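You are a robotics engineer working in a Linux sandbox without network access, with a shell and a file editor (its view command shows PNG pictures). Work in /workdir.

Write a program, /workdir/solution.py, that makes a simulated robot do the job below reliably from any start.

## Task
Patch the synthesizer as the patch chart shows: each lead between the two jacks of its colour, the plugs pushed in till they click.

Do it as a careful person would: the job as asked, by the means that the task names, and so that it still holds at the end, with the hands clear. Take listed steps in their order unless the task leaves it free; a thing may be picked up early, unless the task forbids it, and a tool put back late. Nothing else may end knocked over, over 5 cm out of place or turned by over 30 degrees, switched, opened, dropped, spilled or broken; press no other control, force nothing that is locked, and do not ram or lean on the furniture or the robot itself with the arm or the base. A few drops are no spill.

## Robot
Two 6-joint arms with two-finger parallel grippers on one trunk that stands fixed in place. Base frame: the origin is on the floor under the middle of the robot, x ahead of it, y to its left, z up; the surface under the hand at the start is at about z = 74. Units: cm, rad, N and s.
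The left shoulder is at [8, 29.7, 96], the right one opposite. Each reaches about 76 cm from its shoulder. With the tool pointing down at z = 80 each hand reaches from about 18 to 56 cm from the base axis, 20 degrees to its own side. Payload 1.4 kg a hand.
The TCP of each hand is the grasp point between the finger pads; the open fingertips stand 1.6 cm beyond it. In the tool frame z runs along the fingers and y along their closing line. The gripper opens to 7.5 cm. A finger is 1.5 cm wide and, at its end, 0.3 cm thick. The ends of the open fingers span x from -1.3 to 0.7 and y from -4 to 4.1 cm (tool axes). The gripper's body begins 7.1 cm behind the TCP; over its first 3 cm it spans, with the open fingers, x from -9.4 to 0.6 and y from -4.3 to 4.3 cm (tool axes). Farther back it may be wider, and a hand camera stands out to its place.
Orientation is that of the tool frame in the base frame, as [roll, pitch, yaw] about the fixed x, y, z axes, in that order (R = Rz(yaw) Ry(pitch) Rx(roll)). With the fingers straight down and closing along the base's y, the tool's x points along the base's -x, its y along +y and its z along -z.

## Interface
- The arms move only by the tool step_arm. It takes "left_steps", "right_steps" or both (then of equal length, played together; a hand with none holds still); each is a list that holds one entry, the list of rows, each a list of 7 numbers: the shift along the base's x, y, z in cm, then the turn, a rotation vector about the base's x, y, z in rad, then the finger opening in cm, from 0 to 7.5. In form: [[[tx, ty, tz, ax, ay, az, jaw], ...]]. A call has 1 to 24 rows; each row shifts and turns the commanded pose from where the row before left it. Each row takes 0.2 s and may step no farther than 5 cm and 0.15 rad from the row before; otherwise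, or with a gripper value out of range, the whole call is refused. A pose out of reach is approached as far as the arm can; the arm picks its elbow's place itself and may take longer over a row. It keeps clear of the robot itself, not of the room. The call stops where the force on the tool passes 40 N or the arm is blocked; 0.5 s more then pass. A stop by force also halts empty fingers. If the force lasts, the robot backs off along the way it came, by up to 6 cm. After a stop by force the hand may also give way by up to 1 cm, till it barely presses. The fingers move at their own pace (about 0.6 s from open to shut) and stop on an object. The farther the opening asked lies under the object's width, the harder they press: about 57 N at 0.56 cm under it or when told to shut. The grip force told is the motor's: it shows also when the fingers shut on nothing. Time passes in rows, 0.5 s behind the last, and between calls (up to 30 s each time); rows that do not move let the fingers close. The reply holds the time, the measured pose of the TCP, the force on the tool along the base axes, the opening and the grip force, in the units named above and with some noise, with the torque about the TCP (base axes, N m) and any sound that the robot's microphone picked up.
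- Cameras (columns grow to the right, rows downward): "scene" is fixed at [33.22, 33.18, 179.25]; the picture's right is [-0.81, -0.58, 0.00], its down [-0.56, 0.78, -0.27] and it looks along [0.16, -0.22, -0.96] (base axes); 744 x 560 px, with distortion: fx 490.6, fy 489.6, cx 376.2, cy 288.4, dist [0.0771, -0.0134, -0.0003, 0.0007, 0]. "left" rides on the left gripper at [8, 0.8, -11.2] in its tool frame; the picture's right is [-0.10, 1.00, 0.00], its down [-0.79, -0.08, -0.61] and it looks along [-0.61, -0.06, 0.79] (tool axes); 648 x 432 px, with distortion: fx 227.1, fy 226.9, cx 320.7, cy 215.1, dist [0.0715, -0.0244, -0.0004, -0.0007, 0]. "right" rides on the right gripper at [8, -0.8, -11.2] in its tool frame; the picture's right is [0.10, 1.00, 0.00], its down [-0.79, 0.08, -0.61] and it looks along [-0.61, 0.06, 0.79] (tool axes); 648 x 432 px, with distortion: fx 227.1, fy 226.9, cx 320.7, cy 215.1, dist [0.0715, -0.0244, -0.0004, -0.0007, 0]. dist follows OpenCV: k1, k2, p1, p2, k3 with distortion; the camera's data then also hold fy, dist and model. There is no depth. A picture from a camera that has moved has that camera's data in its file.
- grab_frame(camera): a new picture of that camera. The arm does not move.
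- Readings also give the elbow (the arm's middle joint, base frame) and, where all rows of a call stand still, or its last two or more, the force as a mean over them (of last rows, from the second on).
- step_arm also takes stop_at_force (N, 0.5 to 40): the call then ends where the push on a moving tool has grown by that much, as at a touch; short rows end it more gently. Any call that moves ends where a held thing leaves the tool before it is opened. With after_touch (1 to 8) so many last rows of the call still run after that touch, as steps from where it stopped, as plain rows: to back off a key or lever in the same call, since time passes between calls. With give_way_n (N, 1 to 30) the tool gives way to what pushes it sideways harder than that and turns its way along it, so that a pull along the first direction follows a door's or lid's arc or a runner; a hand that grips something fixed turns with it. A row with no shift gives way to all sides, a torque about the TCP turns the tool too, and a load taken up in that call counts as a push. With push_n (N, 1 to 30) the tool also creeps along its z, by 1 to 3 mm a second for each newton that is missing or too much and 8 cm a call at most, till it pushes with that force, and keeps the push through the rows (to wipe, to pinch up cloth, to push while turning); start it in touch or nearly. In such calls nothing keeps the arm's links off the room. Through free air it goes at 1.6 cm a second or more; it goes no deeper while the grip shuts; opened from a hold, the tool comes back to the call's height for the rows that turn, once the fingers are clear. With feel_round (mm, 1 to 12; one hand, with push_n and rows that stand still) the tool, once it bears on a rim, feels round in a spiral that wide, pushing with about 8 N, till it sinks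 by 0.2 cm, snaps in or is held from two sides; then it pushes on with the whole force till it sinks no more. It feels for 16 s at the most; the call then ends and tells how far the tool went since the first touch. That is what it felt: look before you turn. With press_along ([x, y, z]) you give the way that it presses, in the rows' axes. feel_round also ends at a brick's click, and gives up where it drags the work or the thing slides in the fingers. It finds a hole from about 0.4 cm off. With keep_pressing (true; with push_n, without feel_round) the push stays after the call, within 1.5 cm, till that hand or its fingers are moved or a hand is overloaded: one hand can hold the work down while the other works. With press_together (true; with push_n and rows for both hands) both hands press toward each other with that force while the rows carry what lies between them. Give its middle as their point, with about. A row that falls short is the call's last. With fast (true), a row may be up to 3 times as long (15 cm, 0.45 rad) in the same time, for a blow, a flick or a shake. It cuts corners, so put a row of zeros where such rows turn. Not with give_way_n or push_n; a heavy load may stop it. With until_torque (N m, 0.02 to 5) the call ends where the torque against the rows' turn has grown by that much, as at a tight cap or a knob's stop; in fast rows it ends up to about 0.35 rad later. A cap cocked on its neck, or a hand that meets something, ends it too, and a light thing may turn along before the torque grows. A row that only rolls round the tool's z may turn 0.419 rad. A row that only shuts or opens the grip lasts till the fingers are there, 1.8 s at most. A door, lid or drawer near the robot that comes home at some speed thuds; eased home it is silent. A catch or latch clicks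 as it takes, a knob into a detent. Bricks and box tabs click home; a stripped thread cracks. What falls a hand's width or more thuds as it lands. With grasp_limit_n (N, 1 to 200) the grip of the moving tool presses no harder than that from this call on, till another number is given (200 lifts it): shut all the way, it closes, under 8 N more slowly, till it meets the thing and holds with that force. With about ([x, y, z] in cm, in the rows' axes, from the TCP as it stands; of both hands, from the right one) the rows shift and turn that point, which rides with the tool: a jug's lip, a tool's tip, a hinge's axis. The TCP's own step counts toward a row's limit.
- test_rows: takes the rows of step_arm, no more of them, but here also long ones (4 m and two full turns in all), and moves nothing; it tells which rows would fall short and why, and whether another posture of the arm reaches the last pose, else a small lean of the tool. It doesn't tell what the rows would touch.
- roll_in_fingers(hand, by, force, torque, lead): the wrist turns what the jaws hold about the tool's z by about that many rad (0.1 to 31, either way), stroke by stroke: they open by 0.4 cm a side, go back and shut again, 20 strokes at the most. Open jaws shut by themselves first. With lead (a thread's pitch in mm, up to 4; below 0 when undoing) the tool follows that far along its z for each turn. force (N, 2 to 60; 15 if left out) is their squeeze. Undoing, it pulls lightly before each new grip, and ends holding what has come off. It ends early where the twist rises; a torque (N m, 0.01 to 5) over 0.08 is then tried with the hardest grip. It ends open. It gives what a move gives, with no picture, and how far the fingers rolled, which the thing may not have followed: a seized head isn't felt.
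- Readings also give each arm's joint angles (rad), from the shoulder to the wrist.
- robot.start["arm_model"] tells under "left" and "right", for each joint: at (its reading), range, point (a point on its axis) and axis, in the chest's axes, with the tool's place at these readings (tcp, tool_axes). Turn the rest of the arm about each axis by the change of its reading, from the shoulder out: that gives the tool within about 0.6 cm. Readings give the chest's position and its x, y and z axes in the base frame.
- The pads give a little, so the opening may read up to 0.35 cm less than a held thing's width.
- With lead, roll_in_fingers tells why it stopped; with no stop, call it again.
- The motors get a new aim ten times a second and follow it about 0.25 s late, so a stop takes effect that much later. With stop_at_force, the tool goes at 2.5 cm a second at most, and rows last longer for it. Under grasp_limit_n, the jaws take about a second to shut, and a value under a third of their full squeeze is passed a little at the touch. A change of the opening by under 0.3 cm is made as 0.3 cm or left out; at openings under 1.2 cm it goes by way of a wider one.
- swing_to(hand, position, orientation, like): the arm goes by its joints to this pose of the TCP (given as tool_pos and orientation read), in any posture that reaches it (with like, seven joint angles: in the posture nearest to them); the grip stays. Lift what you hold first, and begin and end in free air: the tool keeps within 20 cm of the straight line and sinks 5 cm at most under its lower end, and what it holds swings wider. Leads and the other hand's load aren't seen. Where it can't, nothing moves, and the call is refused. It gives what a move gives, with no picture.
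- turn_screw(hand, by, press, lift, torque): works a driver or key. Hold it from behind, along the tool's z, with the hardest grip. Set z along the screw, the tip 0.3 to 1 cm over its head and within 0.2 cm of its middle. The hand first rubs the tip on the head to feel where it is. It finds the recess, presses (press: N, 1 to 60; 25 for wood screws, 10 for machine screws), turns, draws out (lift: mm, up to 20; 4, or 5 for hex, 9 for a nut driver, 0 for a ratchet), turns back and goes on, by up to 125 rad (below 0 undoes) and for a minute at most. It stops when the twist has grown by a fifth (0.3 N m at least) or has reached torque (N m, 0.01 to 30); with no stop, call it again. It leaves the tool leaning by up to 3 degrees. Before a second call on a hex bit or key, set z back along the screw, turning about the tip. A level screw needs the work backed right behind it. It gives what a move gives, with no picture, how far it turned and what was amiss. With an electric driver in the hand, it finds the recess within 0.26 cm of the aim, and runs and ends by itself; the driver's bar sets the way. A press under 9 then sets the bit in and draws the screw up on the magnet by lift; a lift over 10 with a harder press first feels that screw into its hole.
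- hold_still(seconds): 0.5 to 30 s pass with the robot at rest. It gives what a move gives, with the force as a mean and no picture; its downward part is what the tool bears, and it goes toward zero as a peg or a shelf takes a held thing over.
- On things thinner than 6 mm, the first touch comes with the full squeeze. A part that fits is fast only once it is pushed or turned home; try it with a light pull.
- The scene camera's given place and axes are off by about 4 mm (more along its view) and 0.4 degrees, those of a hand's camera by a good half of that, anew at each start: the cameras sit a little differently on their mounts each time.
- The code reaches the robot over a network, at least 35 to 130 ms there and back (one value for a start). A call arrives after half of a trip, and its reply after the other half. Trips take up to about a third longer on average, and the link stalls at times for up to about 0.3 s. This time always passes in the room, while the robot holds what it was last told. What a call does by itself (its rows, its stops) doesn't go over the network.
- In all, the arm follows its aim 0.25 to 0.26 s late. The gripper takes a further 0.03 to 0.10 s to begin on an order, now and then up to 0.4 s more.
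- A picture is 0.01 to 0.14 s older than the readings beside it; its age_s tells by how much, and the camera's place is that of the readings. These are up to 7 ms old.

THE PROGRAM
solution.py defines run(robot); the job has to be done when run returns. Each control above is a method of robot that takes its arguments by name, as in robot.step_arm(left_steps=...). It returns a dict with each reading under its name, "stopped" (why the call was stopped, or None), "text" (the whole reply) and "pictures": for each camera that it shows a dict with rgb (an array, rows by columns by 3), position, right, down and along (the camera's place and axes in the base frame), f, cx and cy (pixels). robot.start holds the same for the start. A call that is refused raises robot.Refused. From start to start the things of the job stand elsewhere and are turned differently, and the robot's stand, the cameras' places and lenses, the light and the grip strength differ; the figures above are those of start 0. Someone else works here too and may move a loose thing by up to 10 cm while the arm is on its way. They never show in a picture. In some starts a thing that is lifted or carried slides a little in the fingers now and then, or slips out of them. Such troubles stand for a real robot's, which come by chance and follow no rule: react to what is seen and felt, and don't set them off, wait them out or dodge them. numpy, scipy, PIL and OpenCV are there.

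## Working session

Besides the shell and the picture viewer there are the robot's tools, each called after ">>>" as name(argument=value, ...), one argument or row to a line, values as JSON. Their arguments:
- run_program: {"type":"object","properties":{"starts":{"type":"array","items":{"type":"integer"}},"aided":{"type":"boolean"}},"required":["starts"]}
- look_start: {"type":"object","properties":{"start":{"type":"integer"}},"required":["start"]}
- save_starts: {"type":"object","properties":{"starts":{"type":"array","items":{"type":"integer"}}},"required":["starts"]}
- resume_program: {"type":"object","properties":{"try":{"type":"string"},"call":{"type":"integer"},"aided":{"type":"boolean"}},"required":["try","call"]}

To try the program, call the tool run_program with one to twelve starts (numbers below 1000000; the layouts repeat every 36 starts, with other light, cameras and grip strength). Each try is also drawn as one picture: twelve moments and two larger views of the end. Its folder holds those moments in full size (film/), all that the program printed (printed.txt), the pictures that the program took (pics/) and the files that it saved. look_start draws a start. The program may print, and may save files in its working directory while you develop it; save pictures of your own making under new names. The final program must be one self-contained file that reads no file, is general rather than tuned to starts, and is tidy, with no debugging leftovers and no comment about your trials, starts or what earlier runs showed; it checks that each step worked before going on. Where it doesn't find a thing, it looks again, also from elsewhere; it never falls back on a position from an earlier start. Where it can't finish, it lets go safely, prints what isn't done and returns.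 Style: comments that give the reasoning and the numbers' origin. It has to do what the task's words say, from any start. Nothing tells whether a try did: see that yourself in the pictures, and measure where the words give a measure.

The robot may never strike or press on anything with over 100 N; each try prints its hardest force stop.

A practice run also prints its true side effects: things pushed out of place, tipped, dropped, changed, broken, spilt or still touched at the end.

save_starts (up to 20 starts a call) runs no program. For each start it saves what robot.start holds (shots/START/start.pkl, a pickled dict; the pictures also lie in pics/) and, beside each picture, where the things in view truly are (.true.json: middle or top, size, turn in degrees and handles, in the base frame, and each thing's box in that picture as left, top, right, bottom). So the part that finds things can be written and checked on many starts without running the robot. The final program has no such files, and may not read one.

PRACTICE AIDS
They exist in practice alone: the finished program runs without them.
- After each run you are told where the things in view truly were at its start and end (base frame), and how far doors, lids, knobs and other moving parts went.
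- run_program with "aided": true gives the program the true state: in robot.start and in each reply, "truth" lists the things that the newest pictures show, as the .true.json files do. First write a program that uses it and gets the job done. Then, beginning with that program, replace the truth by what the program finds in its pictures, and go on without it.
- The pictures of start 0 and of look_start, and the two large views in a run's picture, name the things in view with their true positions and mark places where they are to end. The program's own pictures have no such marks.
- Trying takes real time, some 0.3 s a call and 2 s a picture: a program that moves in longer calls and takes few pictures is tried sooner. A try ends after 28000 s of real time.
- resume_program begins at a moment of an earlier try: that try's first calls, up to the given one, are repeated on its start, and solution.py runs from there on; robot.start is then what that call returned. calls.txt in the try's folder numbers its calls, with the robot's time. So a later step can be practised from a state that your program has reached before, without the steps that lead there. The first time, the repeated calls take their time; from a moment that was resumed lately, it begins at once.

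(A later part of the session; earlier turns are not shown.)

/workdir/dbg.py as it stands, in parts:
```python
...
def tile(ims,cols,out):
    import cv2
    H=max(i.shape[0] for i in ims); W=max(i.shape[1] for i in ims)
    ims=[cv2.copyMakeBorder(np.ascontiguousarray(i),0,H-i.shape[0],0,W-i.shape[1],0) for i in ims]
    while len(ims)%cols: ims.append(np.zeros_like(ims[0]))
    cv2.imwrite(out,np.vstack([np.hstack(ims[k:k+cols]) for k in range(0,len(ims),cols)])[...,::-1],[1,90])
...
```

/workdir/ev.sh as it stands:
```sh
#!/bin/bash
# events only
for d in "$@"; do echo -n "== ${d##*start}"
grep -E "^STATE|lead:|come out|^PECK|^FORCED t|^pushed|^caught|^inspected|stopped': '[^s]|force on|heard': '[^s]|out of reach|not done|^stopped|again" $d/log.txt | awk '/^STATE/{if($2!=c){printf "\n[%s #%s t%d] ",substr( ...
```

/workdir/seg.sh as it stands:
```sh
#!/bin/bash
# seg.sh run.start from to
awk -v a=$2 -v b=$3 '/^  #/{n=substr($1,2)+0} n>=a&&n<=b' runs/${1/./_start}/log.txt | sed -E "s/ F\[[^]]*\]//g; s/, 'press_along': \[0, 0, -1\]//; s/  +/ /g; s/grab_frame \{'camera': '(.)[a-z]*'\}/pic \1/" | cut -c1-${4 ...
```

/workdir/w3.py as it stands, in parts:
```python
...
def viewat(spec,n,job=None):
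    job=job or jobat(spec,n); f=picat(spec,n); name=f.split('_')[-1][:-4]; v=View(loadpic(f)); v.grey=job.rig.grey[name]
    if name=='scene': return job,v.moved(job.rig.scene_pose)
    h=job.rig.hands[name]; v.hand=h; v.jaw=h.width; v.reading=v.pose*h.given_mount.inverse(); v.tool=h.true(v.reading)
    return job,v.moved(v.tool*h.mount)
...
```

```bash
cd /workdir && ./ev.sh runs/033_start57 | sed -n 6p | fold -w 200; ./ev.sh runs/033_start88 | sed -n 9p | fold -w 200; ./seg.sh 033.57 408 648 150 | grep -vE "^ #[0-9]+ [0-9.]+ .*w[0-9.]+ *$" | head -120
```

```text
[whi #408 t633] <#408 white lead: no plug is to be seen within reach> <#431 white lead: no plug is to be seen within reach> <#453 white lead: no plug is to be seen within reach> <#475 white lead: no p
lug is to be seen within reach> <#497 white lead: no plug is to be seen within reach> <#519 white lead: no plug is to be seen within reach> <#555 stopped': 'stopped in row 1 (right hand): the force on
 the tool passed> ppS p<#645 stopped': 'stopped in row 5 (right hand): the force on the tool passed> S 
[pin #807 t1164] pS ppp<#883 pushed again> pppppp<#883 pink lead: the plug does not click into LFO SINE> <#976 inspected 1.09 [1.88 0.25 5.27] [2.11 0.18 5.02] [0.43 0.03 0.9 ] [ 0.> pS 
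STATE white 408 [('left', None), ('right', None)] t 633.4 real 1800
 #411 pic s 
synth [17, 17] 1.73
lying white [(np.float64(0.68), array([ 28.93, -52.12, 74.7 ])), (np.float64(0.68), array([ 74.59, -45.88, 74.7 ])), (np.float64(0.65), array([ 15.86,
 #413 pic l 
synth [4, 32] 1.83
lying white []
 #416 pic r 
synth [32, 32] 1.26
lying white [(np.float64(0.63), array([ 32.91, -52.28, 74.7 ])), (np.float64(0.47), array([43.62, 8.47, 74.7 ])), (np.float64(0.38), array([ 56.24, -2
 #419 pic l 
synth [4, 0]
lying white []
 #422 pic r 
synth [29, 29] 0.24
lying white []
 #425 pic l 
synth [33, 33] 0.54
lying white []
 #428 pic r 
synth [33, 33] 0.48
lying white [(np.float64(0.37), array([42.5 , 29.34, 74.7 ]))]
white lead: no plug is to be seen within reach
 #429 691.6 l:[12.09, 49.81, 100.42] w2.77 r:[35.61, -6.24, 101.92] w2.98 {'seconds': 1.0} 
STATE white 431 [('left', None), ('right', None)] t 693.6 real 1871
 #433 pic s 
synth [18, 18] 1.14
lying white [(np.float64(0.68), array([ 28.98, -52.12, 74.7 ])), (np.float64(0.63), array([ 15.89, -38.75, 74.7 ])), (np.float64(0.62), array([ 75.48,
 #435 pic l 
synth [4, 34] 1.79
lying white []
 #438 pic r 
synth [31, 31] 1.23
lying white [(np.float64(0.55), array([ 78.3 , -51.91, 74.7 ])), (np.float64(0.49), array([43.51, 8.36, 74.7 ])), (np.float64(0.33), array([ 56.07, -2
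 #441 pic l 
synth [5, 0]
lying white []
 #444 pic r 
synth [29, 29] 0.23
lying white [(np.float64(0.63), array([44.03, 9.49, 74.7 ]))]
 #447 pic l 
synth [33, 33] 0.52
lying white []
 #450 pic r 
synth [33, 33] 0.53
lying white [(np.float64(0.23), array([42.47, 29.29, 74.7 ]))]
white lead: no plug is to be seen within reach
 #451 749.4 l:[12.23, 49.82, 100.4] w3.08 r:[35.55, -6.0, 101.95] w2.98 {'seconds': 1.0} 
STATE white 453 [('left', None), ('right', None)] t 751.5 real 1943
 #455 pic s 
synth [18, 18] 1.1
lying white [(np.float64(0.68), array([ 28.93, -52.11, 74.7 ])), (np.float64(0.59), array([ 0.66, -43.06, 74.7 ])), (np.float64(0.59), array([ 36.77, 
 #457 pic l 
synth [0, 31] 1.86
lying white []
 #460 pic r 
synth [32, 32] 1.31
lying white [(np.float64(0.7), array([ 31.76, -52.13, 74.7 ])), (np.float64(0.66), array([ 32.79, -52.24, 74.7 ])), (np.float64(0.57), array([ 78.41, 
 #463 pic l 
synth [6, 0]
lying white []
 #466 pic r 
synth [29, 29] 0.28
lying white []
 #469 pic l 
synth [32, 32] 0.51
lying white [(np.float64(0.05), array([ 47.95, -53.15, 74.7 ]))]
 #472 pic r 
synth [33, 33] 0.54
lying white [(np.float64(0.28), array([42.51, 29.2 , 74.7 ]))]
white lead: no plug is to be seen within reach
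 #473 807.1 l:[12.06, 49.83, 100.35] w3.08 r:[35.53, -5.93, 102.12] w2.98 {'seconds': 1.0} 
STATE white 475 [('left', None), ('right', None)] t 809.1 real 2024
 #477 pic s 
synth [17, 17] 1.12
lying white [(np.float64(0.69), array([ 28.93, -52.1 , 74.7 ])), (np.float64(0.68), array([ 74.59, -45.89, 74.7 ])), (np.float64(0.62), array([ 15.88,
 #479 pic l 
synth [4, 33] 1.77
lying white []
 #482 pic r 
synth [33, 33] 1.26
lying white [(np.float64(0.54), array([ 78.55, -51.91, 74.7 ])), (np.float64(0.54), array([45.66, 8.66, 74.7 ]))]
 #485 pic l 
synth [8, 0]
lying white []
 #488 pic r 
synth [29, 29] 0.22
lying white []
 #491 pic l 
synth [32, 32] 0.49
lying white []
 #494 pic r 
synth [33, 33] 0.51
lying white [(np.float64(0.12), array([41.55, 29.5 , 74.7 ]))]
white lead: no plug is to be seen within reach
 #495 864.5 l:[12.17, 49.81, 100.38] w3.08 r:[35.57, -5.92, 102.06] w2.98 {'seconds': 1.0} 
STATE white 497 [('left', None), ('right', None)] t 866.5 real 2109
 #499 pic s 
synth [18, 18] 1.13
lying white [(np.float64(0.69), array([ 28.93, -52.12, 74.7 ])), (np.float64(0.68), array([ 74.56, -45.9 , 74.7 ])), (np.float64(0.68), array([ 15.96,
 #501 pic l 
synth [0, 32] 1.88
lying white []
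 #504 pic r 
synth [30, 30] 1.29
lying white [(np.float64(0.58), array([45.62, 8.67, 74.7 ])), (np.float64(0.54), array([ 78.47, -51.86, 74.7 ]))]
 #507 pic l 
synth [5, 0]
lying white []
 #510 pic r 
synth [29, 29] 0.29
lying white []
 #513 pic l 
synth [33, 32] 0.49
lying white []
 #516 pic r 
synth [34, 33] 0.52
lying white [(np.float64(0.46), array([42.24, 29.27, 74.7 ]))]
white lead: no plug is to be seen within reach
 #517 921.0 l:[12.06, 49.88, 100.44] w3.08 r:[35.46, -5.92, 102.06] w2.98 {'seconds': 1.0} 
```

```bash
cd /workdir && ./seg.sh 033.57 517 648 190 | grep -vE "^ #[0-9]+ [0-9.]+ .*w[0-9.]+ *$" | head -120; ls runs/033_start57 runs/033_start57/film; ls runs/033_start57/pics | wc -l; cat w3.py
```

```text
 #517 921.0 l:[12.06, 49.88, 100.44] w3.08 r:[35.46, -5.92, 102.06] w2.98 {'seconds': 1.0} 
STATE white 519 [('left', None), ('right', None)] t 923.0 real 2188
 #521 pic s 
synth [18, 18] 1.15
lying white [(np.float64(0.69), array([ 74.65, -45.87, 74.7 ])), (np.float64(0.66), array([ 28.89, -52.1 , 74.7 ])), (np.float64(0.6), array([ 15.91, -38.69, 74.7 ])), (np.float64(0.54), arr
 #523 pic l 
synth [6, 33] 1.92
lying white []
 #526 pic r 
synth [32, 33] 1.35
lying white [(np.float64(0.55), array([ 78.43, -51.82, 74.7 ])), (np.float64(0.55), array([45.71, 8.62, 74.7 ]))]
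 #529 pic l 
synth [7, 0]
lying white []
 #532 pic r 
synth [29, 29] 0.23
lying white []
 #535 pic l 
synth [33, 33] 0.51
lying white [(np.float64(0.05), array([ 47.83, -53.19, 74.7 ]))]
 #538 pic r 
synth [33, 33] 0.56
lying white [(np.float64(0.32), array([42.34, 29.34, 74.7 ]))]
white lead: no plug is to be seen within reach
 #539 977.8 l:[11.96, 49.86, 100.3] w3.08 r:[35.48, -5.82, 101.97] w2.98 {'seconds': 1.0} 
STATE white 541 [('left', None), ('right', None)] t 979.8 real 2275
 #543 pic s 
synth [18, 18] 1.13
lying white [(np.float64(0.69), array([ 15.88, -38.77, 74.7 ])), (np.float64(0.68), array([ 28.94, -52.12, 74.7 ])), (np.float64(0.65), array([ 75.48, -45.39, 74.7 ])), (np.float64(0.61), ar
 #545 pic l 
synth [0, 32] 1.85
lying white []
 #548 pic r 
synth [33, 33] 1.29
lying white [(np.float64(1.05), array([ 27.82, -38.3 , 74.7 ])), (np.float64(0.55), array([ 78.47, -51.84, 74.7 ])), (np.float64(0.51), array([43.35, 8.44, 74.7 ]))]
 #550 pic r 
lying white [(np.float64(0.99), array([ 23.5 , -36.72, 74.7 ])), (np.float64(0.89), array([ 27.27, -38.46, 74.7 ]))]
 #555 1008.3 r:[26.87, -38.09, 75.41] w1.24 {'stopped': 'stopped in row 1 (right hand): the force on the tool passed its limit at 40 N (the readings are from after the stop); the commande', 
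picked 1.24 [-0.03 0.1 0.66]
STATE white 556 [('left', None), ('right', 'across')] t 1009.3 real 2324
 #560 pic l 
 #562 pic l 
locate 0.59 [ 48.82 -11.94 114.56] [-0.03 -0.01 -1. ]
 #564 pic l 
 #565 pic l 
 #566 pic l 
locate 0.96 [ 48.63 -11.76 114.56] [-0.03 -0.01 -1. ]
locate 0.96 [ 48.61 -11.75 114.56] [-0.03 -0.01 -1. ]
locate 0.96 [ 48.62 -11.75 114.56] [-0.03 -0.01 -1. ]
swing 0.010946546581884504
 #568 pic l 
locate 0.89 [ 48.5 -11.44 114.97] [-0.07 0.02 -1. ]
moved [-0.63 0.13 -0.33] lean 116.16362918057507
caught 0.51
STATE white 572 [('left', 'pin'), ('right', 'across')] t 1037.0 real 2402
STATE white 575 [('left', 'pin'), ('right', None)] t 1043.7 real 2423
 #577 pic r 
in holder 1.21 1 [-3.79 -0.1 2.58] [-3.99 0. 2.13] [ 0.9 0. -0.44] [ 0.87 0. -0.49]
 #579 pic r 
in holder 1.08 1 [-4.06 -0.27 2.65] [-3.99 0. 2.13] [ 0.88 -0.03 -0.47] [ 0.87 0. -0.49]
taken 1.27 [1.76 0.17 4.89] [ 0.42 -0. 0.91] [1.73 0. 4.9 ]
STATE white 585 [('left', None), ('right', 'barrel')] t 1055.2 real 2453
 #587 pic l 
 #589 pic l 
locate 0.7 [ 46.28 -7.47 114.03] [ 0.4 0.24 -0.88]
 #591 pic l 
 #592 pic l 
 #593 pic l 
locate 1.02 [ 46.23 -7.2 114.03] [ 0.4 0.24 -0.88]
locate 1.03 [ 46.22 -7.18 114.03] [ 0.4 0.24 -0.88]
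locate 1.03 [ 46.23 -7.21 114.03] [ 0.4 0.24 -0.88]
swing 0.016668491684504103
 #595 pic l 
locate 0.96 [ 45.88 -7.59 114.56] [ 0.4 0.23 -0.89]
moved [-0.64 -0.12 0.21] lean 113.485348866398
caught 0.49
STATE white 599 [('left', 'pin'), ('right', 'barrel')] t 1072.4 real 2498
 #603 pic r 
synth [23, 23] 0.47
ends 1 -0.27 1.25 0.8
 #605 pic r 
drift 22 [-0.33 0.14 0.16]
ends 2 0.03 0.81 0.8
 #607 pic r 
drift 21 [-0.32 0.14 0.18]
ends 3 0.03 0.9 0.83
 #609 1085.0 r:[44.09, -21.89, 83.86] w1.27 {'push_n': 10} 
 #610 pic r 
drift 19 [-0.32 0.06 0.32]
PECK 0 [-0.12 -0.01 0.14]
 #612 pic r 
drift 24 [-0.31 -0.07 0.14]
ends 1 -0.02 0.44 0.85
 #614 pic r 
drift 21 [-0.32 0.08 0.19]
ends 2 0.03 0.81 0.88
 #616 1090.8 r:[43.91, -21.98, 82.48] w1.27 {'push_n': 10} 
 #617 pic r 
drift 18 [-0.29 0.11 0.26]
PECK 1 [-0.16 0.01 -1.42]
 #618 1093.8 r:[43.96, -21.96, 80.83] w1.27 {'push_n': 20} {'heard': 'snap'}
push 20 0 [ 0.04 0.02 -1.64]
PECK snap
 #619 1095.2 r:[44.01, -21.92, 81.06] w1.27 {'push_n': 1} 
STATE white 621 [('left', 'pin'), ('right', None)] t 1098.6 real 2598
 #624 pic r 
in holder 1.25 1 [-3.12 -0.06 2.16] [-3.82 0. 1.96] [ 0.9 -0.01 -0.44] [ 0.89 -0. -0.46]
 #626 pic r 
in holder 1.17 1 [-3.57 -0.46 2.04] [-3.82 0. 1.96] [ 0.89 0.05 -0.46] [ 0.89 -0. -0.46]
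taken 1.27 [1.63 0.17 4.88] [ 0.42 -0. 0.91] [1.73 0. 4.9 ]
STATE white 632 [('left', None), ('right', 'barrel')] t 1114.5 real 2642
 #634 pic r 
synth [26, 26] 0.29
ends 1 0.1 1.02 0.72
 #636 pic r 
drift 20 [-0.32 -0.18 0.22]
ends 2 0.03 1.04 0.66
 #638 pic r 
drift 21 [-0.33 -0.09 0.18]
ends 3 0.03 0.95 0.7
runs/033_start57:
calls.txt
film
film.png
log.txt
pics
printed.txt
solution.py
st
z

runs/033_start57/film:
00_0s.png
01_67s.png
02_124s.png
03_239s.png
04_365s.png
05_619s.png
06_736s.png
07_919s.png
08_1037s.png
09_1351s.png
10_1518s.png
11_1614s.png
612
# rebuild views of a run from its job pickles
from dbg import *
from core import *
import glob,re,cv2
def jobat(spec,n):
    d='/workdir/runs/'+spec.replace('.','_start')
    ks=sorted(int(os.path.basename(f)[:-4]) for f in glob.glob(d+'/st/*.pkl'))
    k=max([k for k in ks if k<=int(n)] or ks[:1]); return pickle.load(open(f'{d}/st/{k}.pkl','rb'))[1]
def viewat(spec,n,job=None):
    job=job or jobat(spec,n); f=picat(spec,n); name=f.split('_')[-1][:-4]; v=View(loadpic(f)); v.grey=job.rig.grey[name]
    if name=='scene': return job,v.moved(job.rig.scene_pose)
    h=job.rig.hands[name]; v.hand=h; v.jaw=h.width; v.reading=v.pose*h.given_mount.inverse(); v.tool=h.true(v.reading)
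    return job,v.moved(v.tool*h.mount)
def crop(v,centre,half,k,gamma=0.7):
    c=np.clip(v.pixel(centre),half,np.array(v.rgb.shape[1::-1])-half).astype(int)-half
    im=cv2.resize(v.rgb[c[1]:c[1]+2*half,c[0]:c[0]+2*half],None,fx=k,fy=k,interpolation=cv2.INTER_CUBIC)
    return np.uint8(255*(im/255.)**gamma),c
if __name__=='__main__':
    ims=[]
    for a in sys.argv[1:]:
        spec,ns=a.split(':')
        for n in ns.split(','):
            job,v=viewat(spec,n); p=v.hand.plug.under(v.tool)
            im,c=crop(v,p.middle+2*p.way,40,5); draw(im,v,p,5,(0,255,255),c); cv2.putText(im,f'{spec} #{n}',(3,14),0,0.5,(255,255,0),1); ims.append(im)
    tile(ims,4,'v/a.jpg')
```

```bash
cd /workdir && ls runs/033_start57/pics | grep png | sed -n 125,150p | tr '\n' ' '; cat dbg.py; python3 - <<'E'
from w3 import *
ims=[]
for n in (411,413,416,419,422,425,428,548,550):
    job,v=viewat('033.57',n); im=cv2.resize(v.rgb,(648,432)); cv2.putText(im,str(n),(3,20),0,0.7,(255,255,0),2); ims.append(im)
tile(ims,3,'v/a.jpg')
E
```

```text
396_right.png 398_right.png 399_right.png 400_right.png 402_right.png 408_left.png 410_left.png 412_left.png 416_left.png 418_left.png 420_left.png 423_left.png 430_left.png 432_left.png 441_left.png 443_left.png 445_left.png 448_left.png 455_scene.png 457_left.png 460_right.png 463_left.png 466_right.png 470_left.png 473_right.png 478_scene.png import sys,pickle,time,os
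sys.path.insert(0,'/workdir')
import numpy as np
np.set_printoptions(precision=2,suppress=True,linewidth=170)
class Wrap:
    """logs every call to log.txt"""
    def __init__(s,robot):
        s.r=robot; s.start=robot.start; s.Refused=robot.Refused; s.n=0; s.f=open('log.txt','w',buffering=1); s.truth=robot.start.get('truth'); s.t=0
        sys.stdout=s.f
    def __getattr__(s,name):
        def f(**kw):
            r=getattr(s.r,name)(**kw); s.n+=1
            if 'truth' in r: s.truth=r['truth']
            if 't' in r:
                s.t=r['t']
                ex={k[:40]:str(v)[:130] for k,v in r.items() if not any(k.endswith(e) for e in ['tool_pos','orientation','ft_force','wrist_torque','grip_width','grasp_force','joint angles','elbow',"tool's z of",'mean force']) and k not in ('text','t','pictures','truth','chest position','chest axes') and v is not None}
                hs=[h for h in ('left','right') if h+'_steps' in kw] or ['left','right']
                print(f"  #{s.n} {r['t']}",*[f"{h[0]}:{r[h+'_tool_pos']} F{r[h+'_ft_force']} w{r[h+'_grip_width']}" for h in hs],{k:v for k,v in kw.items() if 'steps' not in k} or '',ex or '')
            else: print(f'  #{s.n}',name,kw)
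            return r
        return f
def say(*a): print(*a,file=sys.__stdout__); print(*a)
def save(obj,name): pickle.dump(obj,open(name,'wb'))
def state(rig,robot,name,*more):
    save((robot.n,{n:{k:v for k,v in h.__dict__.items()} for n,h in rig.hands.items()},rig.scene_pose,more),name+'.pkl'); print('STATE',name,robot.n)
def restore(robot,f):
    import core
    n,hs,sp,more=pickle.load(open(f,'rb'))
    rig=object.__new__(core.Rig); rig.robot=robot; rig.scene_pose=sp; rig.hands={}; robot.n=n
    for k,d in hs.items(): h=object.__new__(core.Hand); h.__dict__=d; rig.hands[k]=h
    return (rig,)+more
def precal(rig,k):
    p,hs,rig.scene_pose=pickle.load(open(f'/workdir/cal{k}.pkl','rb'))
    for n,(o,m) in hs.items(): rig.hands[n].offsets,rig.hands[n].mount=o,m
    return p
def plugs(robot,colour):
    return sorted([np.array(t['centre']) for t in robot.truth if t['name']==colour+' plug'],key=lambda c:c[2])
def startno(): return int(os.getcwd().split('start')[-1])
def keep(view,name):
    import cv2
    save((view.pose,{k:v for k,v in view.picture.items()},getattr(view,'reading',None),getattr(getattr(view,'hand',None),'name',None)),name+'.view')
def getview(f):
    import core
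    pose,pic,reading,hand=pickle.load(open(f,'rb')); v=core.View(pic,pose); v.reading=reading; v.handname=hand; return v
def tile(ims,cols,out):
    import cv2
    H=max(i.shape[0] for i in ims); W=max(i.shape[1] for i in ims)
    ims=[cv2.copyMakeBorder(np.ascontiguousarray(i),0,H-i.shape[0],0,W-i.shape[1],0) for i in ims]
    while len(ims)%cols: ims.append(np.zeros_like(ims[0]))
    cv2.imwrite(out,np.vstack([np.hstack(ims[k:k+cols]) for k in range(0,len(ims),cols)])[...,::-1],[1,90])
def draw(im,view,plug,k=1,col=(0,255,255),off=(0,0)):
    import core,cv2
    s=object.__new__(core.Sight); s.view=view
    for u in (core.RIM@s.anchors(plug.middle[None],plug.way[None]))[0]:
        cv2.circle(im,tuple(int(round(x)) for x in ((u-off+.5)*k-.5)*16),8 if k<2 else 14,col,-1,cv2.LINE_AA,4)
def zoom(view,plugs,text='',half=50,k=3):
    import cv2
    c=np.clip(view.pixel(plugs[0].middle+plugs[0].way*0.9),half,np.array(view.rgb.shape[1::-1])-half).astype(int)-half
    im=cv2.resize(view.rgb[c[1]:c[1]+2*half,c[0]:c[0]+2*half],None,fx=k,fy=k,interpolation=cv2.INTER_CUBIC)
    for p,col in zip(plugs,[(0,255,255),(255,255,0),(255,0,0)]): draw(im,view,p,k,col,c)
    cv2.putText(im,text,(3,12),0,0.42,(255,255,0),1); return im
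def loadpic(f):
    import json,cv2
    p=json.load(open(f[:-4]+'.json')); p['rgb']=cv2.imread(f)[...,::-1].copy(); return p
ZOOMS=[]
def hook(robot):
    import core
    def trace(views,fits,guess):
        for v,(p,r) in zip(views,fits):
            ZOOMS.append(zoom(v,[p],f'#{robot.n} {v.hand.name[0] if v.hand else "s"} {r:.2f}',45,2.5))
            os.makedirs('z',exist_ok=True); import cv2; cv2.imwrite(f'z/{robot.n:04d}_{len(ZOOMS):03d}.jpg',ZOOMS[-1][...,::-1])
    core.trace=trace; core.mark=lambda job,c: dump(job,robot,c)
def dump(job,robot,name):
    r=job.rig.robot; job.rig.robot=None
    os.makedirs('st',exist_ok=True); save((robot.n,job),f'st/{robot.n}.pkl'); job.rig.robot=r; print('STATE',name,robot.n,[(h.name,h.hold) for h in job.hands],'t',robot.t,'real',round(time.time()-T0))
def undump(robot,f):
    n,job=pickle.load(open(f,'rb')); job.rig.robot=robot; robot.n=n; return job
T0=time.time()
def quick(robot,k):
    import core
    rig=core.Rig(robot); job=core.Job(rig); job.panel=precal(rig,k); job.chart=pickle.load(open(f'/workdir/data/{k}_chartpose.pkl','rb'))
    job.face=pickle.load(open(f'/workdir/data/{k if k<12 else 1}_face.pkl','rb'))
    job.patch=dict(red=[(0,0),(1,2)],yellow=[(0,1),(3,0)],green=[(0,2),(2,2)],blue=[(1,1),(4,1)],pink=[(1,0),(2,0)],purple=[(2,1),(4,0)],orange=[(3,1),(5,2)],white=[(5,0),(4,2)])
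    for n in rig.grey: rig.grey[n]=core.table_chroma(getview(f'/workdir/data/{k}_{n if n=="scene" else n+"0"}.view'),job.panel)
    return job
def picat(spec,n):
    import glob
    d='/workdir/runs/'+spec.replace('.','_start')
    pics=[f for f in sorted(glob.glob(d+'/pics/*.png'),key=lambda f:int(f.split('/')[-1].split('_')[0])) if '/000_' not in f]
    calls=[int(l.split()[0]) for l in open(d+'/calls.txt') if 'grab_frame' in l]
    k=next((i for i,c in enumerate(calls) if c>=int(n)),len(calls)-1)
    return pics[k] if len(pics)==len(calls) else (pics[k],len(pics),len(calls))
```

View /workdir/v/a.jpg

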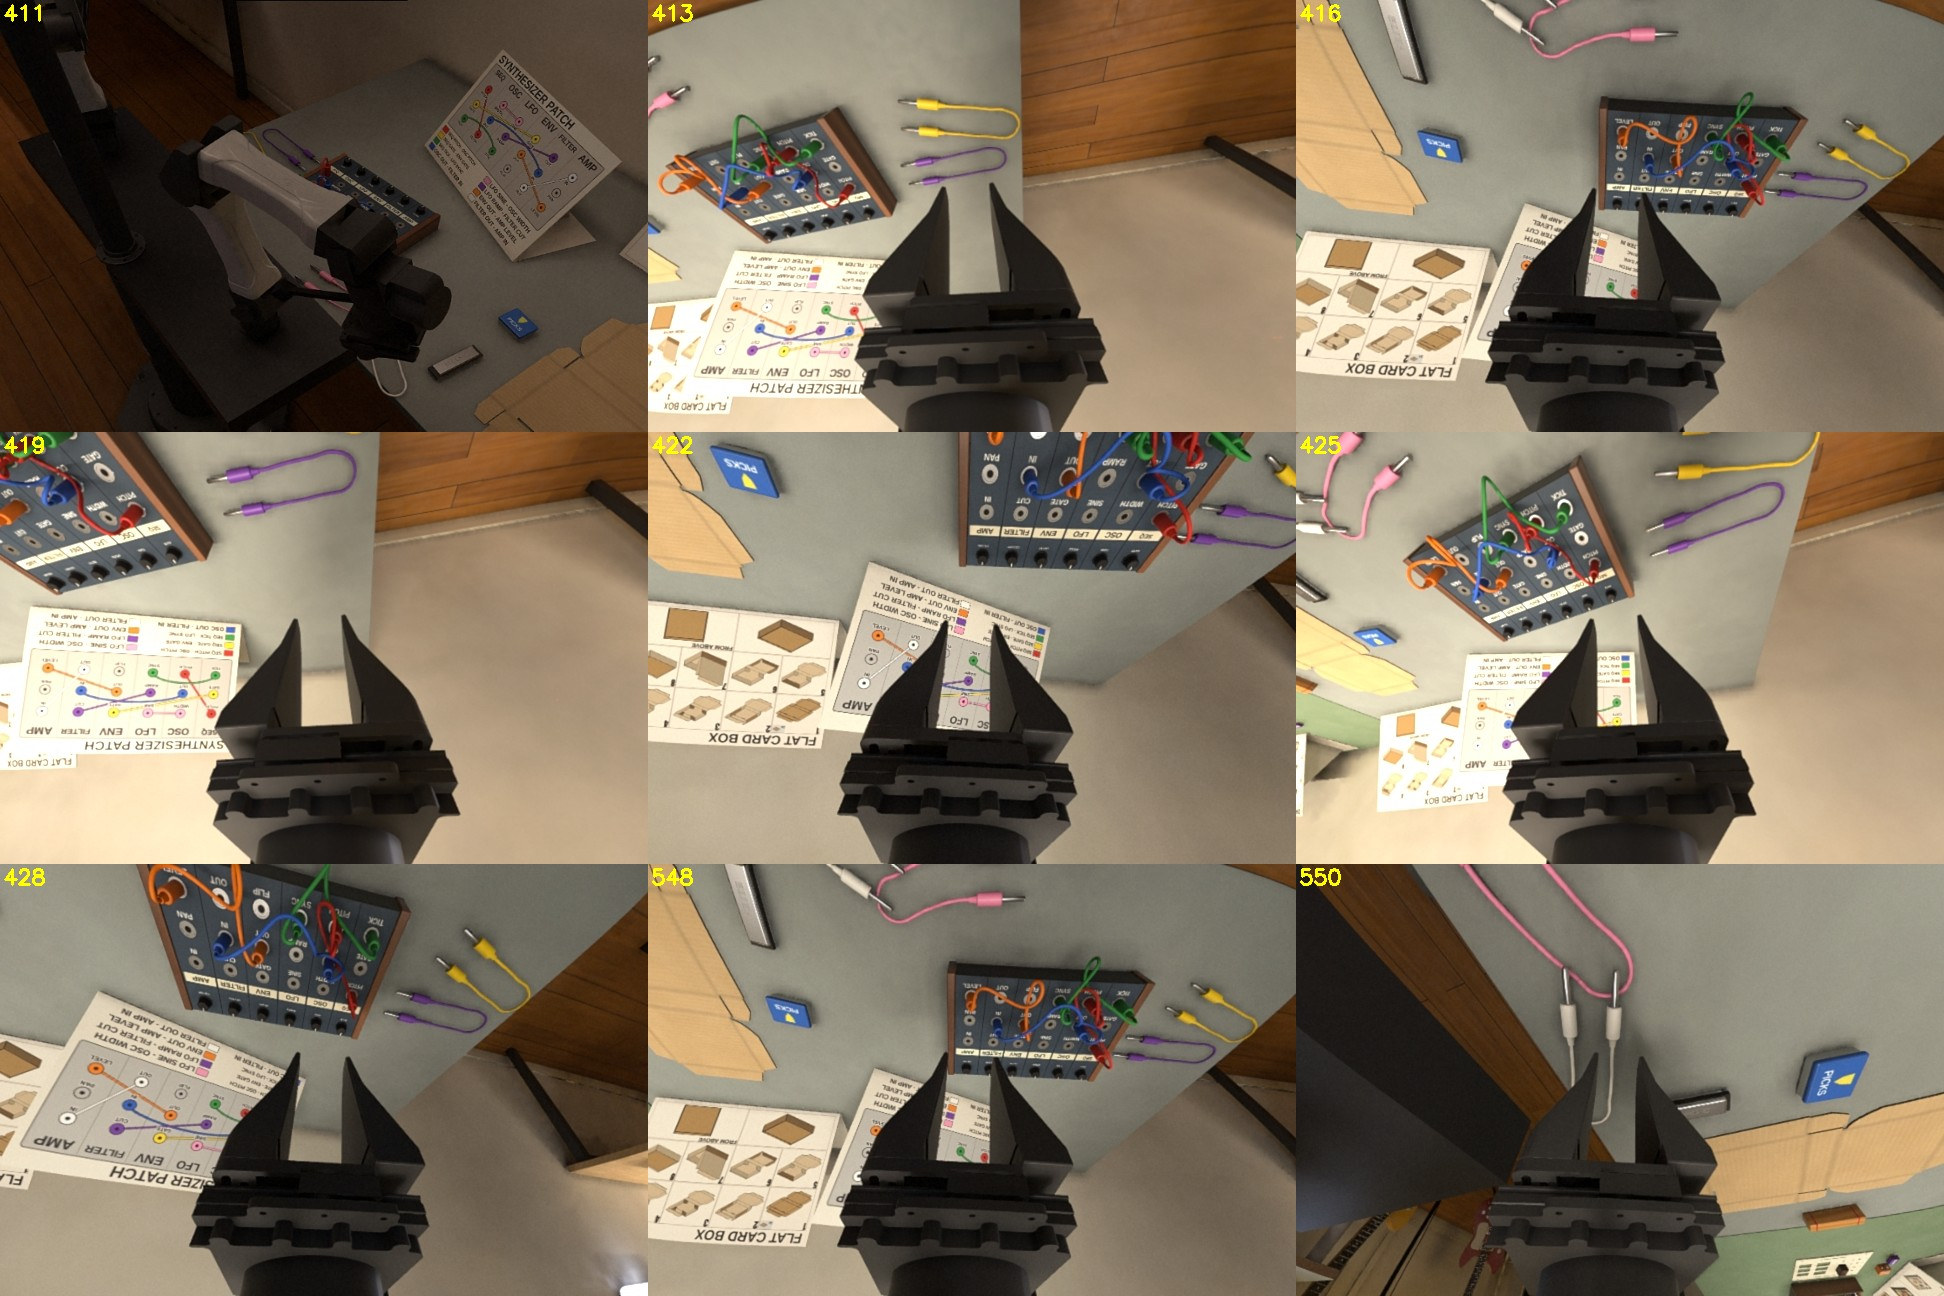

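```bash
cd /workdir && cat src/f_calib.py src/d_table.py
```

```text
# ---------------------------------------------------------------- calibration

def calibrate(rig, panel, sightings):
    """Fits the joints' zero errors, the cameras' mounts and the synthesizer's place to sightings
    (view, points, pixels) of its jacks. Gives the panel's pose and each sighting's misfit in pixels."""
    # The doubts are those that the robot's description gives for joints and cameras.
    arm = np.r_[rad([1.5, 1, 1, 3.5, 3.5, 3.5]), [0.2] * 3, [rad(0.25)] * 3]
    doubt = np.r_[arm, arm, [0.4, 0.4, 0.8], [rad(0.4)] * 3, [3, 3, 0.1, 0.15]]
    scene = View(rig.robot.start['pictures']['scene']).pose
    hands = list(rig.hands.values())
    angles = [joints(v.hand.name, v.reading) if v.hand else None for v, _, _ in sightings]
    yaw = np.arctan2(panel.R[1, 0], panel.R[0, 0])

    def unpack(z):
        x = z * doubt
        arms = {h: (x[12 * k:12 * k + 6], h.given_mount.nudged(x[12 * k + 6:12 * k + 12]))
                for k, h in enumerate(hands)}
        return arms, scene.nudged(x[24:30]), panel_pose(panel.p[0] + x[30], panel.p[1] + x[31],
                                                        yaw + x[32], PANEL_Z + x[33])

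    def errors(z):
        arms, scene_pose, place = unpack(z)
        for (view, points, pixels), q in zip(sightings, angles):
            pose = scene_pose
            if q is not None:
                offsets, mount = arms[view.hand]
                pose = forward(view.hand.name, q + offsets)[0] * mount
            yield view.moved(pose).pixel(place.at(points)) - pixels

    def misfit(z):
        # The play of the joints, about 1 mm, shifts all jacks of a picture alike: 1 pixel.
        parts = [np.r_[((e - e.mean(0)) / 0.6).ravel(), e.mean(0) / (0.8 if q is not None else 0.2)]
                 for e, q in zip(errors(z), angles)]
        return np.concatenate(parts + [z])

    z = least_squares(misfit, np.zeros(len(doubt)), loss='soft_l1', f_scale=2., max_nfev=25).x
    arms, rig.scene_pose, place = unpack(z)
    for hand in hands:
        hand.offsets, hand.mount = arms[hand]
    return place, [float(np.sqrt((e ** 2).sum(1).mean())) for e in errors(z)]


def viewpoint(hand, target, heading, lean, distance):
    """A tool pose whose camera has the target amid the part of its picture that the gripper leaves
    free, as near as the arm can get to the wished lean and distance."""
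    for more in range(0, 12):
        R = tool(bearing(hand.name, target) + heading * (1 - more / 14), rad(lean + 3 * more))
        pose = placed(R, hand.mount.p, target - R @ unit([-0.27, 0, 1]) * (distance + 0.7 * more))
        if hand.leeway(pose) > 0.1 and min(pose.p[2], pose.at(hand.mount.p)[2]) > PANEL_Z + 7:
            return pose
    return None


def parking(hand):
    s = SIDE[hand.name]
    return Pose([12, 50 * s, 100], tool(s * rad(60), rad(15)))


def lookout(hand, x, y, lean):
    """A pose from which the hand's camera, about 40 cm up, overlooks the table."""
    p = np.array([x, y * SIDE[hand.name], 102.])
    poses = [Pose(p, tool(0.3 * bearing(hand.name, p), rad(lean + more))) for more in range(0, 30, 3)]
    return next((pose for pose in poses if hand.leeway(pose) > 0.1), poses[-1])


def park(rig, *hands):
    for _ in range(3):
        away = {hand: parking(hand) for hand in hands or rig.hands.values()
                if norm(hand.aim.p - parking(hand).p) > 2}
        bows = {hand: max(0, 112 - hand.aim.p[2]) * 0.6 * UP for hand in away}
        if not away or rig.move(away, speed=30, straight=False, bows=bows):
            break


def find_synthesizer(rig):
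    """Its rough pose, from the scene camera or else from the hands' cameras."""
    park(rig)
    score, panel = search_panel(rig.look())
    for hand in rig.hands.values():
        for lean in (5, 20):
            if score < 0.55:
                rig.move({hand: lookout(hand, 34, 8, lean)}, straight=False)
                score, panel = max((score, panel), search_panel(rig.look(hand)), key=lambda found: found[0])
        park(rig)
    if score < 0.35:
        raise Trouble('the synthesizer is not to be seen')
    return panel


def survey(rig):
    """Finds the synthesizer and calibrates the arms and the cameras on its jacks.
    Gives its pose and its face, as the median of all pictures."""
    panel = find_synthesizer(rig)
    scene = rig.look()
    scene.grey = rig.grey['scene'] = table_chroma(scene, panel)
    seen = fit_panel(scene, panel, (1., 0.005))
    sightings, faces = [(scene,) + seen[1:]] if whole(seen) else [], []
    for hand in rig.hands.values():
        taken = 0
        for heading, lean, distance in ((0, 5, 33), (0, 25, 22), (0.8, 15, 27), (0.5, 50, 30), (-0.5, 50, 30)):
            pose = viewpoint(hand, panel.at([1.5, 0, 0]), heading * SIDE[hand.name], lean, distance)
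            if pose is None:
                continue
            rig.move({hand: pose}, speed=30, straight=False)
            view = rig.look(hand)
            aimed = view if taken else aim_roughly(view, panel)
            if not taken:
                aimed.grey = rig.grey[hand.name] = table_chroma(aimed, panel)
            seen = fit_panel(aimed, panel, (2., 0.1))
            if whole(seen) or taken and seen and len(seen[1]) >= 8:
                sightings.append((view,) + seen[1:])
                faces.append(panel_detail(seen[0], panel))
                taken += 1
                panel, misfits = calibrate(rig, panel, sightings)
        park(rig)
        if taken < 3:
            raise Trouble(f'the {hand.name} camera does not make out the jacks')
    if max(misfits) > 3.5:    # in some postures a joint's play lies the other way
        del sightings[int(np.argmax(misfits))]
        panel, misfits = calibrate(rig, panel, sightings)
    log('misfits', np.round(misfits, 1), [len(s[1]) for s in sightings])
    if max(misfits) > 8:    # a picture that is taken for one jack aside would be 30 pixels off
        raise Trouble('the sightings of the synthesizer disagree')
    return panel, np.median(faces, 0)


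# ---------------------------------------------------------------- leads on the table

LYING = TABLE + BARREL_RADIUS


def table_chroma(view, panel):
    """The chroma of the bare table beside the synthesizer: the camera's white balance."""
    x, y = np.mgrid[-14:16:0.5, -30:30:0.5]
    beside = (np.abs(y) > HALF + 1) | (x < NEAR - 1)
    uv = view.pixel(panel.at(np.stack([x[beside], y[beside], np.full(beside.sum(), TABLE - PANEL_Z)], -1)))
    tone = probe(tones(cv2.GaussianBlur(view.rgb, (0, 0), 1)), uv[view.inside(uv)][None])[0]
    tone = tone[tone[:, 0] > np.percentile(tone[:, 0], 60) - 0.5]    # not the fingers, not the floor
    return np.median(tone[:, 1:], 0)


def finger_corners(jaw, side):
    """One finger's corners in the tool frame, from the robot's description and its outline in pictures."""
    return np.array([[x, side * (jaw / 2 + y), z] for z, thick, wide in ((1.6, 0.3, -0.5), (-6.4, 3., -9.4))
                     for x in (0.65, wide) for y in (0, thick)])


def outlines(view, panel, chart):
    """A mask of the pixels that the synthesizer, the chart and the camera's own gripper take up."""
    mask = np.zeros(view.rgb.shape[:2], np.uint8)
    bodies = [panel.at([[x, y, z] for x in (NEAR, FAR) for y in (-HALF, HALF) for z in (0, TABLE - PANEL_Z)]),
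              chart.at([[x, y * (CARD_HALF + 1.5), 0] for x in (-1, CARD_TOP + 1) for y in (-1, 1)])]
    if view.hand:
        plate = [[x, y, z] for x in (0.6, -9.4) for y in (-5, 5) for z in (-6.4, -12)]
        bodies += [view.tool.at(part) for part in (finger_corners(view.jaw, 1), finger_corners(view.jaw, -1), plate)]
    for corners in bodies:
        edges = np.array([a + (b - a) * t for a in corners for b in corners for t in (0, 0.17, 0.33, 0.5)])
        edges = edges[view.pose.local(edges)[:, 2] > 3]
        if len(edges):
            cv2.fillConvexPoly(mask, cv2.convexHull(np.int32(view.pixel(edges))), 1)
    return mask


def lying_plugs(view, colour, centre, size, hidden, height=LYING):
    """Plugs of that colour that lie level within a square round the centre: (rating, plug), best first."""
    scale, corner = 4, centre[:2] + size / 2
    ground = Pose([0, 0, height], np.eye(3))
    soft = cv2.GaussianBlur(view.rgb, (0, 0), 0.6)
    tone = tones(view.plan(ground, corner, (size, size), scale, soft)) - np.float32([0, *view.grey])
    around = cv2.medianBlur(np.uint8(np.clip(tone * 40 + [0, 128, 128], 0, 255)), 21)
    around = (around.astype(np.float32) - np.float32([0, 128, 128])) / 40
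    like = likeness(tone, colour, around[..., 0], True).astype(np.float32)
    blob = cv2.GaussianBlur(like, (0, 0), 0.45 * scale) - cv2.GaussianBlur(like, (0, 0), 1.5 * scale)
    blob *= view.plan(ground, corner, (size, size), scale, 1 - hidden)
    rows, cols = np.nonzero((blob == cv2.dilate(blob, np.ones((7, 7)))) & (blob > 0.25))
    found = []
    for k in np.argsort(-blob[rows, cols])[:10]:
        spot = np.r_[corner - (np.array([rows[k], cols[k]]) + .5) / scale, height]
        if any(norm(spot - plug.middle) < 1.9 for _, plug in found):
            continue
        sight = Sight(view, colour, spot, strict=True)
        ways = np.repeat([level(a) for a in np.arange(32) * np.pi / 16], 9, 0)
        middles = spot + ways * np.tile(np.linspace(-1.6, 1.6, 9), 32)[:, None]
        rough = sight.rate(middles, ways, False)
        if rough.max() < 0.6:
            continue
        first = np.argmax(rough)
        opposite = np.argmax(rough - 9 * (ways @ ways[first] > -0.8))
        plug, rating = max((fit_plug([sight], Plug(middles[n], ways[n]), doubts([0.4, 0.4, 0], [0.2, 0.2, 0]), 300)
                            for n in (first, opposite)), key=lambda fit: fit[1])
        # A plug has one even ground on both sides; floorboards and cardboard have a colour, the table none.
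        aside = np.cross(UP, plug.way)
        beside = np.array([[plug.middle + plug.way * a + aside * b for a in range(-2, 6) for b in (-1.5, 1.5)]])
        apart = np.abs(probe(sight.tone, view.pixel(beside))[0] - around[rows[k], cols[k]]) / [0.35, 0.12, 0.12]
        rating -= 0.5 * (apart.max(1) > 1).mean() + np.clip(norm(around[rows[k], cols[k], 1:]) - 0.15, 0, 0.2)
        ends = view.pixel(np.array([plug.middle + plug.way * a for a in (-2.5, 0, 3)]))
        if hue_of(sight.chroma(plug)) == colour and view.inside(ends).all() and not probe(hidden, ends[None]).any():
            found.append((rating, plug))
    return sorted(found, key=lambda pair: -pair[0])


def standing(view, colour, spot):
    """From 0 to 1, how clearly the barrel of a plug that is home shows just above the spot.
    The white one's shaded side is as grey as a jack's ring, and tells nothing."""
    if colour == 'white':
        return 0.5
    aside = unit(np.cross(UP, spot - view.pose.p))
    uv = view.pixel(np.array([[spot + up * UP + 0.35 * k * aside for up in (0.4, 1, 1.6) for k in (-1, 0, 1)]]))
    like = likeness(probe(tones(view.rgb), uv) - np.float32([0, *view.grey]), colour, 0, False)
    return float(np.sort(like[0] * view.inside(uv[0]))[:5].mean())


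def gaping(view, spot):
    """By how much a jack's middle is darker than its ring: about 1.2 for an empty one in full view."""
    ring = np.array([level(a) for a in np.arange(16) * np.pi / 8])
    uv = view.pixel(spot + np.array([0.12 * ring, 0.62 * ring]))
    hole, rim = probe(tones(view.rgb), uv)[..., 0]
    return max(float(np.percentile(rim, 15) - hole.mean()), 0) * view.inside(uv).all()
```

```bash
cd /workdir && cat src/a_geom.py; ls shots | wc -l; ls shots/0 shots/0/pics
```

```text
import time

import numpy as np
import cv2
from scipy.optimize import least_squares
from scipy.spatial.transform import Rotation

cv2.setNumThreads(1)
rad = np.radians
log = print
trace = mark = lambda *a: None

# ---------------------------------------------------------------- geometry

UP = np.array([0., 0., 1.])
SIDE = {'left': 1, 'right': -1}
OTHER = {'left': 'right', 'right': 'left'}
TABLE = 74.0
FINGERS_DOWN = np.diag([-1., 1., -1.])


def unit(v):
    v = np.asarray(v, float)
    return v / np.maximum(np.linalg.norm(v, axis=-1, keepdims=True), 1e-9)


def norm(v):
    return float(np.linalg.norm(v))


def turn(v):
    return cv2.Rodrigues(np.asarray(v, float))[0]


def turn_vector(R):
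    return Rotation.from_matrix(R).as_rotvec()


def rot_x(a):
    c, s = np.cos(a), np.sin(a)
    return np.array([[1, 0, 0], [0, c, -s], [0, s, c]])


def rot_y(a):
    c, s = np.cos(a), np.sin(a)
    return np.array([[c, 0, s], [0, 1, 0], [-s, 0, c]])


def rot_z(a):
    c, s = np.cos(a), np.sin(a)
    return np.array([[c, -s, 0], [s, c, 0], [0, 0, 1]])


def level(heading):
    return np.array([np.cos(heading), np.sin(heading), 0.])


def angle(a, b):
    return float(np.arccos(np.clip(unit(a) @ unit(b), -1, 1)))


def tool(heading, lean):
    """Fingers leaning from straight down toward the heading, the camera on the low side."""
    return rot_z(heading) @ rot_y(-lean) @ FINGERS_DOWN


class Pose:
    def __init__(self, p, R):
        self.p, self.R = np.asarray(p, float), R

    def __mul__(self, other):
        return Pose(self.at(other.p), self.R @ other.R)

    def inverse(self):
        return Pose(-self.R.T @ self.p, self.R.T)

    def at(self, local):
        return np.asarray(local, float) @ self.R.T + self.p

    def local(self, point):
        return (np.asarray(point, float) - self.p) @ self.R

    def shifted(self, d):
        return Pose(self.p + d, self.R)

    def nudged(self, x):
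        return Pose(self.p + x[:3], turn(x[3:]) @ self.R)

    def to(self, other):
        return np.r_[other.p - self.p, turn_vector(other.R @ self.R.T)]


SAME = Pose(np.zeros(3), np.eye(3))


def placed(R, local, point):
    """The tool pose of orientation R that has its point `local` at `point`."""
    return Pose(point - R @ np.asarray(local, float), R)


# ---------------------------------------------------------------- the arms
# Link lengths and joint ranges are those of robot.start["arm_model"].

LIMITS = np.array([[-2.58, 3.02], [-1.53, 2.05], [0.45, 3.05],
                   [-1.535, 1.535], [0.04, 3.10], [-2.059, 2.059]])
WRIST_TO_TCP = np.array([4.4, 0., 16.63])


def shoulder(hand):
    return np.array([6., 30. * SIDE[hand], 96.])


def bearing(hand, point):
    d = point - shoulder(hand)
    return float(np.arctan2(d[1], d[0]))


def forward(hand, q):
    """The tool's pose and the points shoulder, elbow, end of forearm, wrist."""
    s = SIDE[hand]
    R = rot_z(-s * q[0])
    top = shoulder(hand) + R @ [2, 0, 0]
    R = R @ rot_y(q[1])
    elbow = top + R @ [0, 0, 26.4]
    R = R @ rot_y(q[2] - np.pi / 2)
    fore = elbow + R @ [24.5, 0, 6]
    R = R @ rot_y(q[3] - np.pi / 2)
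    wrist = fore + R @ [0, 0, -7.4]
    R = R @ rot_x(s * (q[4] - np.pi / 2)) @ FINGERS_DOWN @ rot_z(-s * q[5])
    return Pose(wrist + R @ WRIST_TO_TCP, R), np.array([top, elbow, fore, wrist])


def joints(hand, pose):
    """Elbow-up joint angles; out of reach, the elbow comes out beyond its limit."""
    s = SIDE[hand]
    w = pose.p - pose.R @ WRIST_TO_TCP - shoulder(hand)
    swing = np.arctan2(w[1], w[0])
    R = rot_z(-swing) @ pose.R
    side = np.arcsin(np.clip(R[1, 2], -1, 1))
    pitch = np.arctan2(-R[0, 2], -R[2, 2])
    M = (rot_y(pitch) @ rot_x(side) @ FINGERS_DOWN).T @ R
    u, v = np.hypot(w[0], w[1]) - 2 + 7.4 * np.sin(pitch), w[2] + 7.4 * np.cos(pitch)
    upper, fore = 26.4, np.hypot(24.5, 6)
    bend = np.arccos(np.clip((u * u + v * v - upper ** 2 - fore ** 2) / (2 * upper * fore), -1, 1))
    q2 = np.arctan2(u, v) - np.arctan2(fore * np.sin(bend), upper + fore * np.cos(bend))
    q3 = bend + np.arctan2(6, 24.5)
    return np.array([-s * swing, q2, q3, pitch - q2 - q3 + np.pi, np.pi / 2 + s * side,
                     -s * np.arctan2(M[1, 0], M[0, 0])])


def leeway(q):
    """How far the joints are from their ends, in rad. The robot also keeps its elbows 18 cm from
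    its mast; 8 cm more than that count as 1 rad."""
    out = 2 + 26.4 * np.sin(q[1])
    mast = np.hypot(6 + out * np.cos(q[0]), 30 - out * np.sin(q[0]))
    return float(min(np.minimum(q - LIMITS[:, 0], LIMITS[:, 1] - q).min(), (mast - 18) / 8))


# ---------------------------------------------------------------- pictures

class View:
    """A picture with its camera's model and pose (x right, y down, z along)."""

    def __init__(self, picture, pose=None):
        self.picture = picture
        self.rgb = picture['rgb']
        self.hand = None
        axes = np.array([picture['right'], picture['down'], picture['along']], float).T
        self.pose = pose or Pose(picture['position'], Rotation.from_matrix(axes).as_matrix())
        self.f = np.array([picture['f'], picture.get('fy', picture['f'])])
        self.c = np.array([picture['cx'], picture['cy']])
        self.dist = np.array(picture.get('dist', np.zeros(5)), float)

    def moved(self, pose):
        view = object.__new__(View)
        view.__dict__.update(self.__dict__, pose=pose)
        return view

    def pixel(self, points):
        d = self.pose.local(points)
        z = np.maximum(d[..., 2], 1e-3)
        x, y = d[..., 0] / z, d[..., 1] / z
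        k1, k2, p1, p2, k3 = self.dist
        r = np.minimum(x * x + y * y, 3.)    # the lens model holds only inside the picture
        g = 1 + r * (k1 + r * (k2 + r * k3))
        return np.stack([x * g + 2 * p1 * x * y + p2 * (r + 2 * x * x),
                         y * g + p1 * (r + 2 * y * y) + 2 * p2 * x * y], -1) * self.f + self.c

    def inside(self, uv, border=2):
        h, w = self.rgb.shape[:2]
        return ((uv[..., 0] >= border) & (uv[..., 0] < w - border)
                & (uv[..., 1] >= border) & (uv[..., 1] < h - border))

    def plan(self, frame, corner, size, scale, image=None):
        """The plane z = 0 of a frame as a map: x up, y to the left, from its top left corner."""
        rows, cols = np.mgrid[:int(round(size[0] * scale)), :int(round(size[1] * scale))]
        local = np.stack([corner[0] - (rows + .5) / scale, corner[1] - (cols + .5) / scale,
                          np.zeros(rows.shape)], -1)
        uv = np.clip(self.pixel(frame.at(local)), -9, 9999).astype(np.float32)
        return cv2.remap(self.rgb if image is None else image, uv[..., 0], uv[..., 1], cv2.INTER_LINEAR)
36
shots/0:
pics
start.pkl

shots/0/pics:
000_left.json
000_left.png
000_left.true.json
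000_right.json
000_right.png
000_right.true.json
000_scene.json
000_scene.png
000_scene.true.json
```

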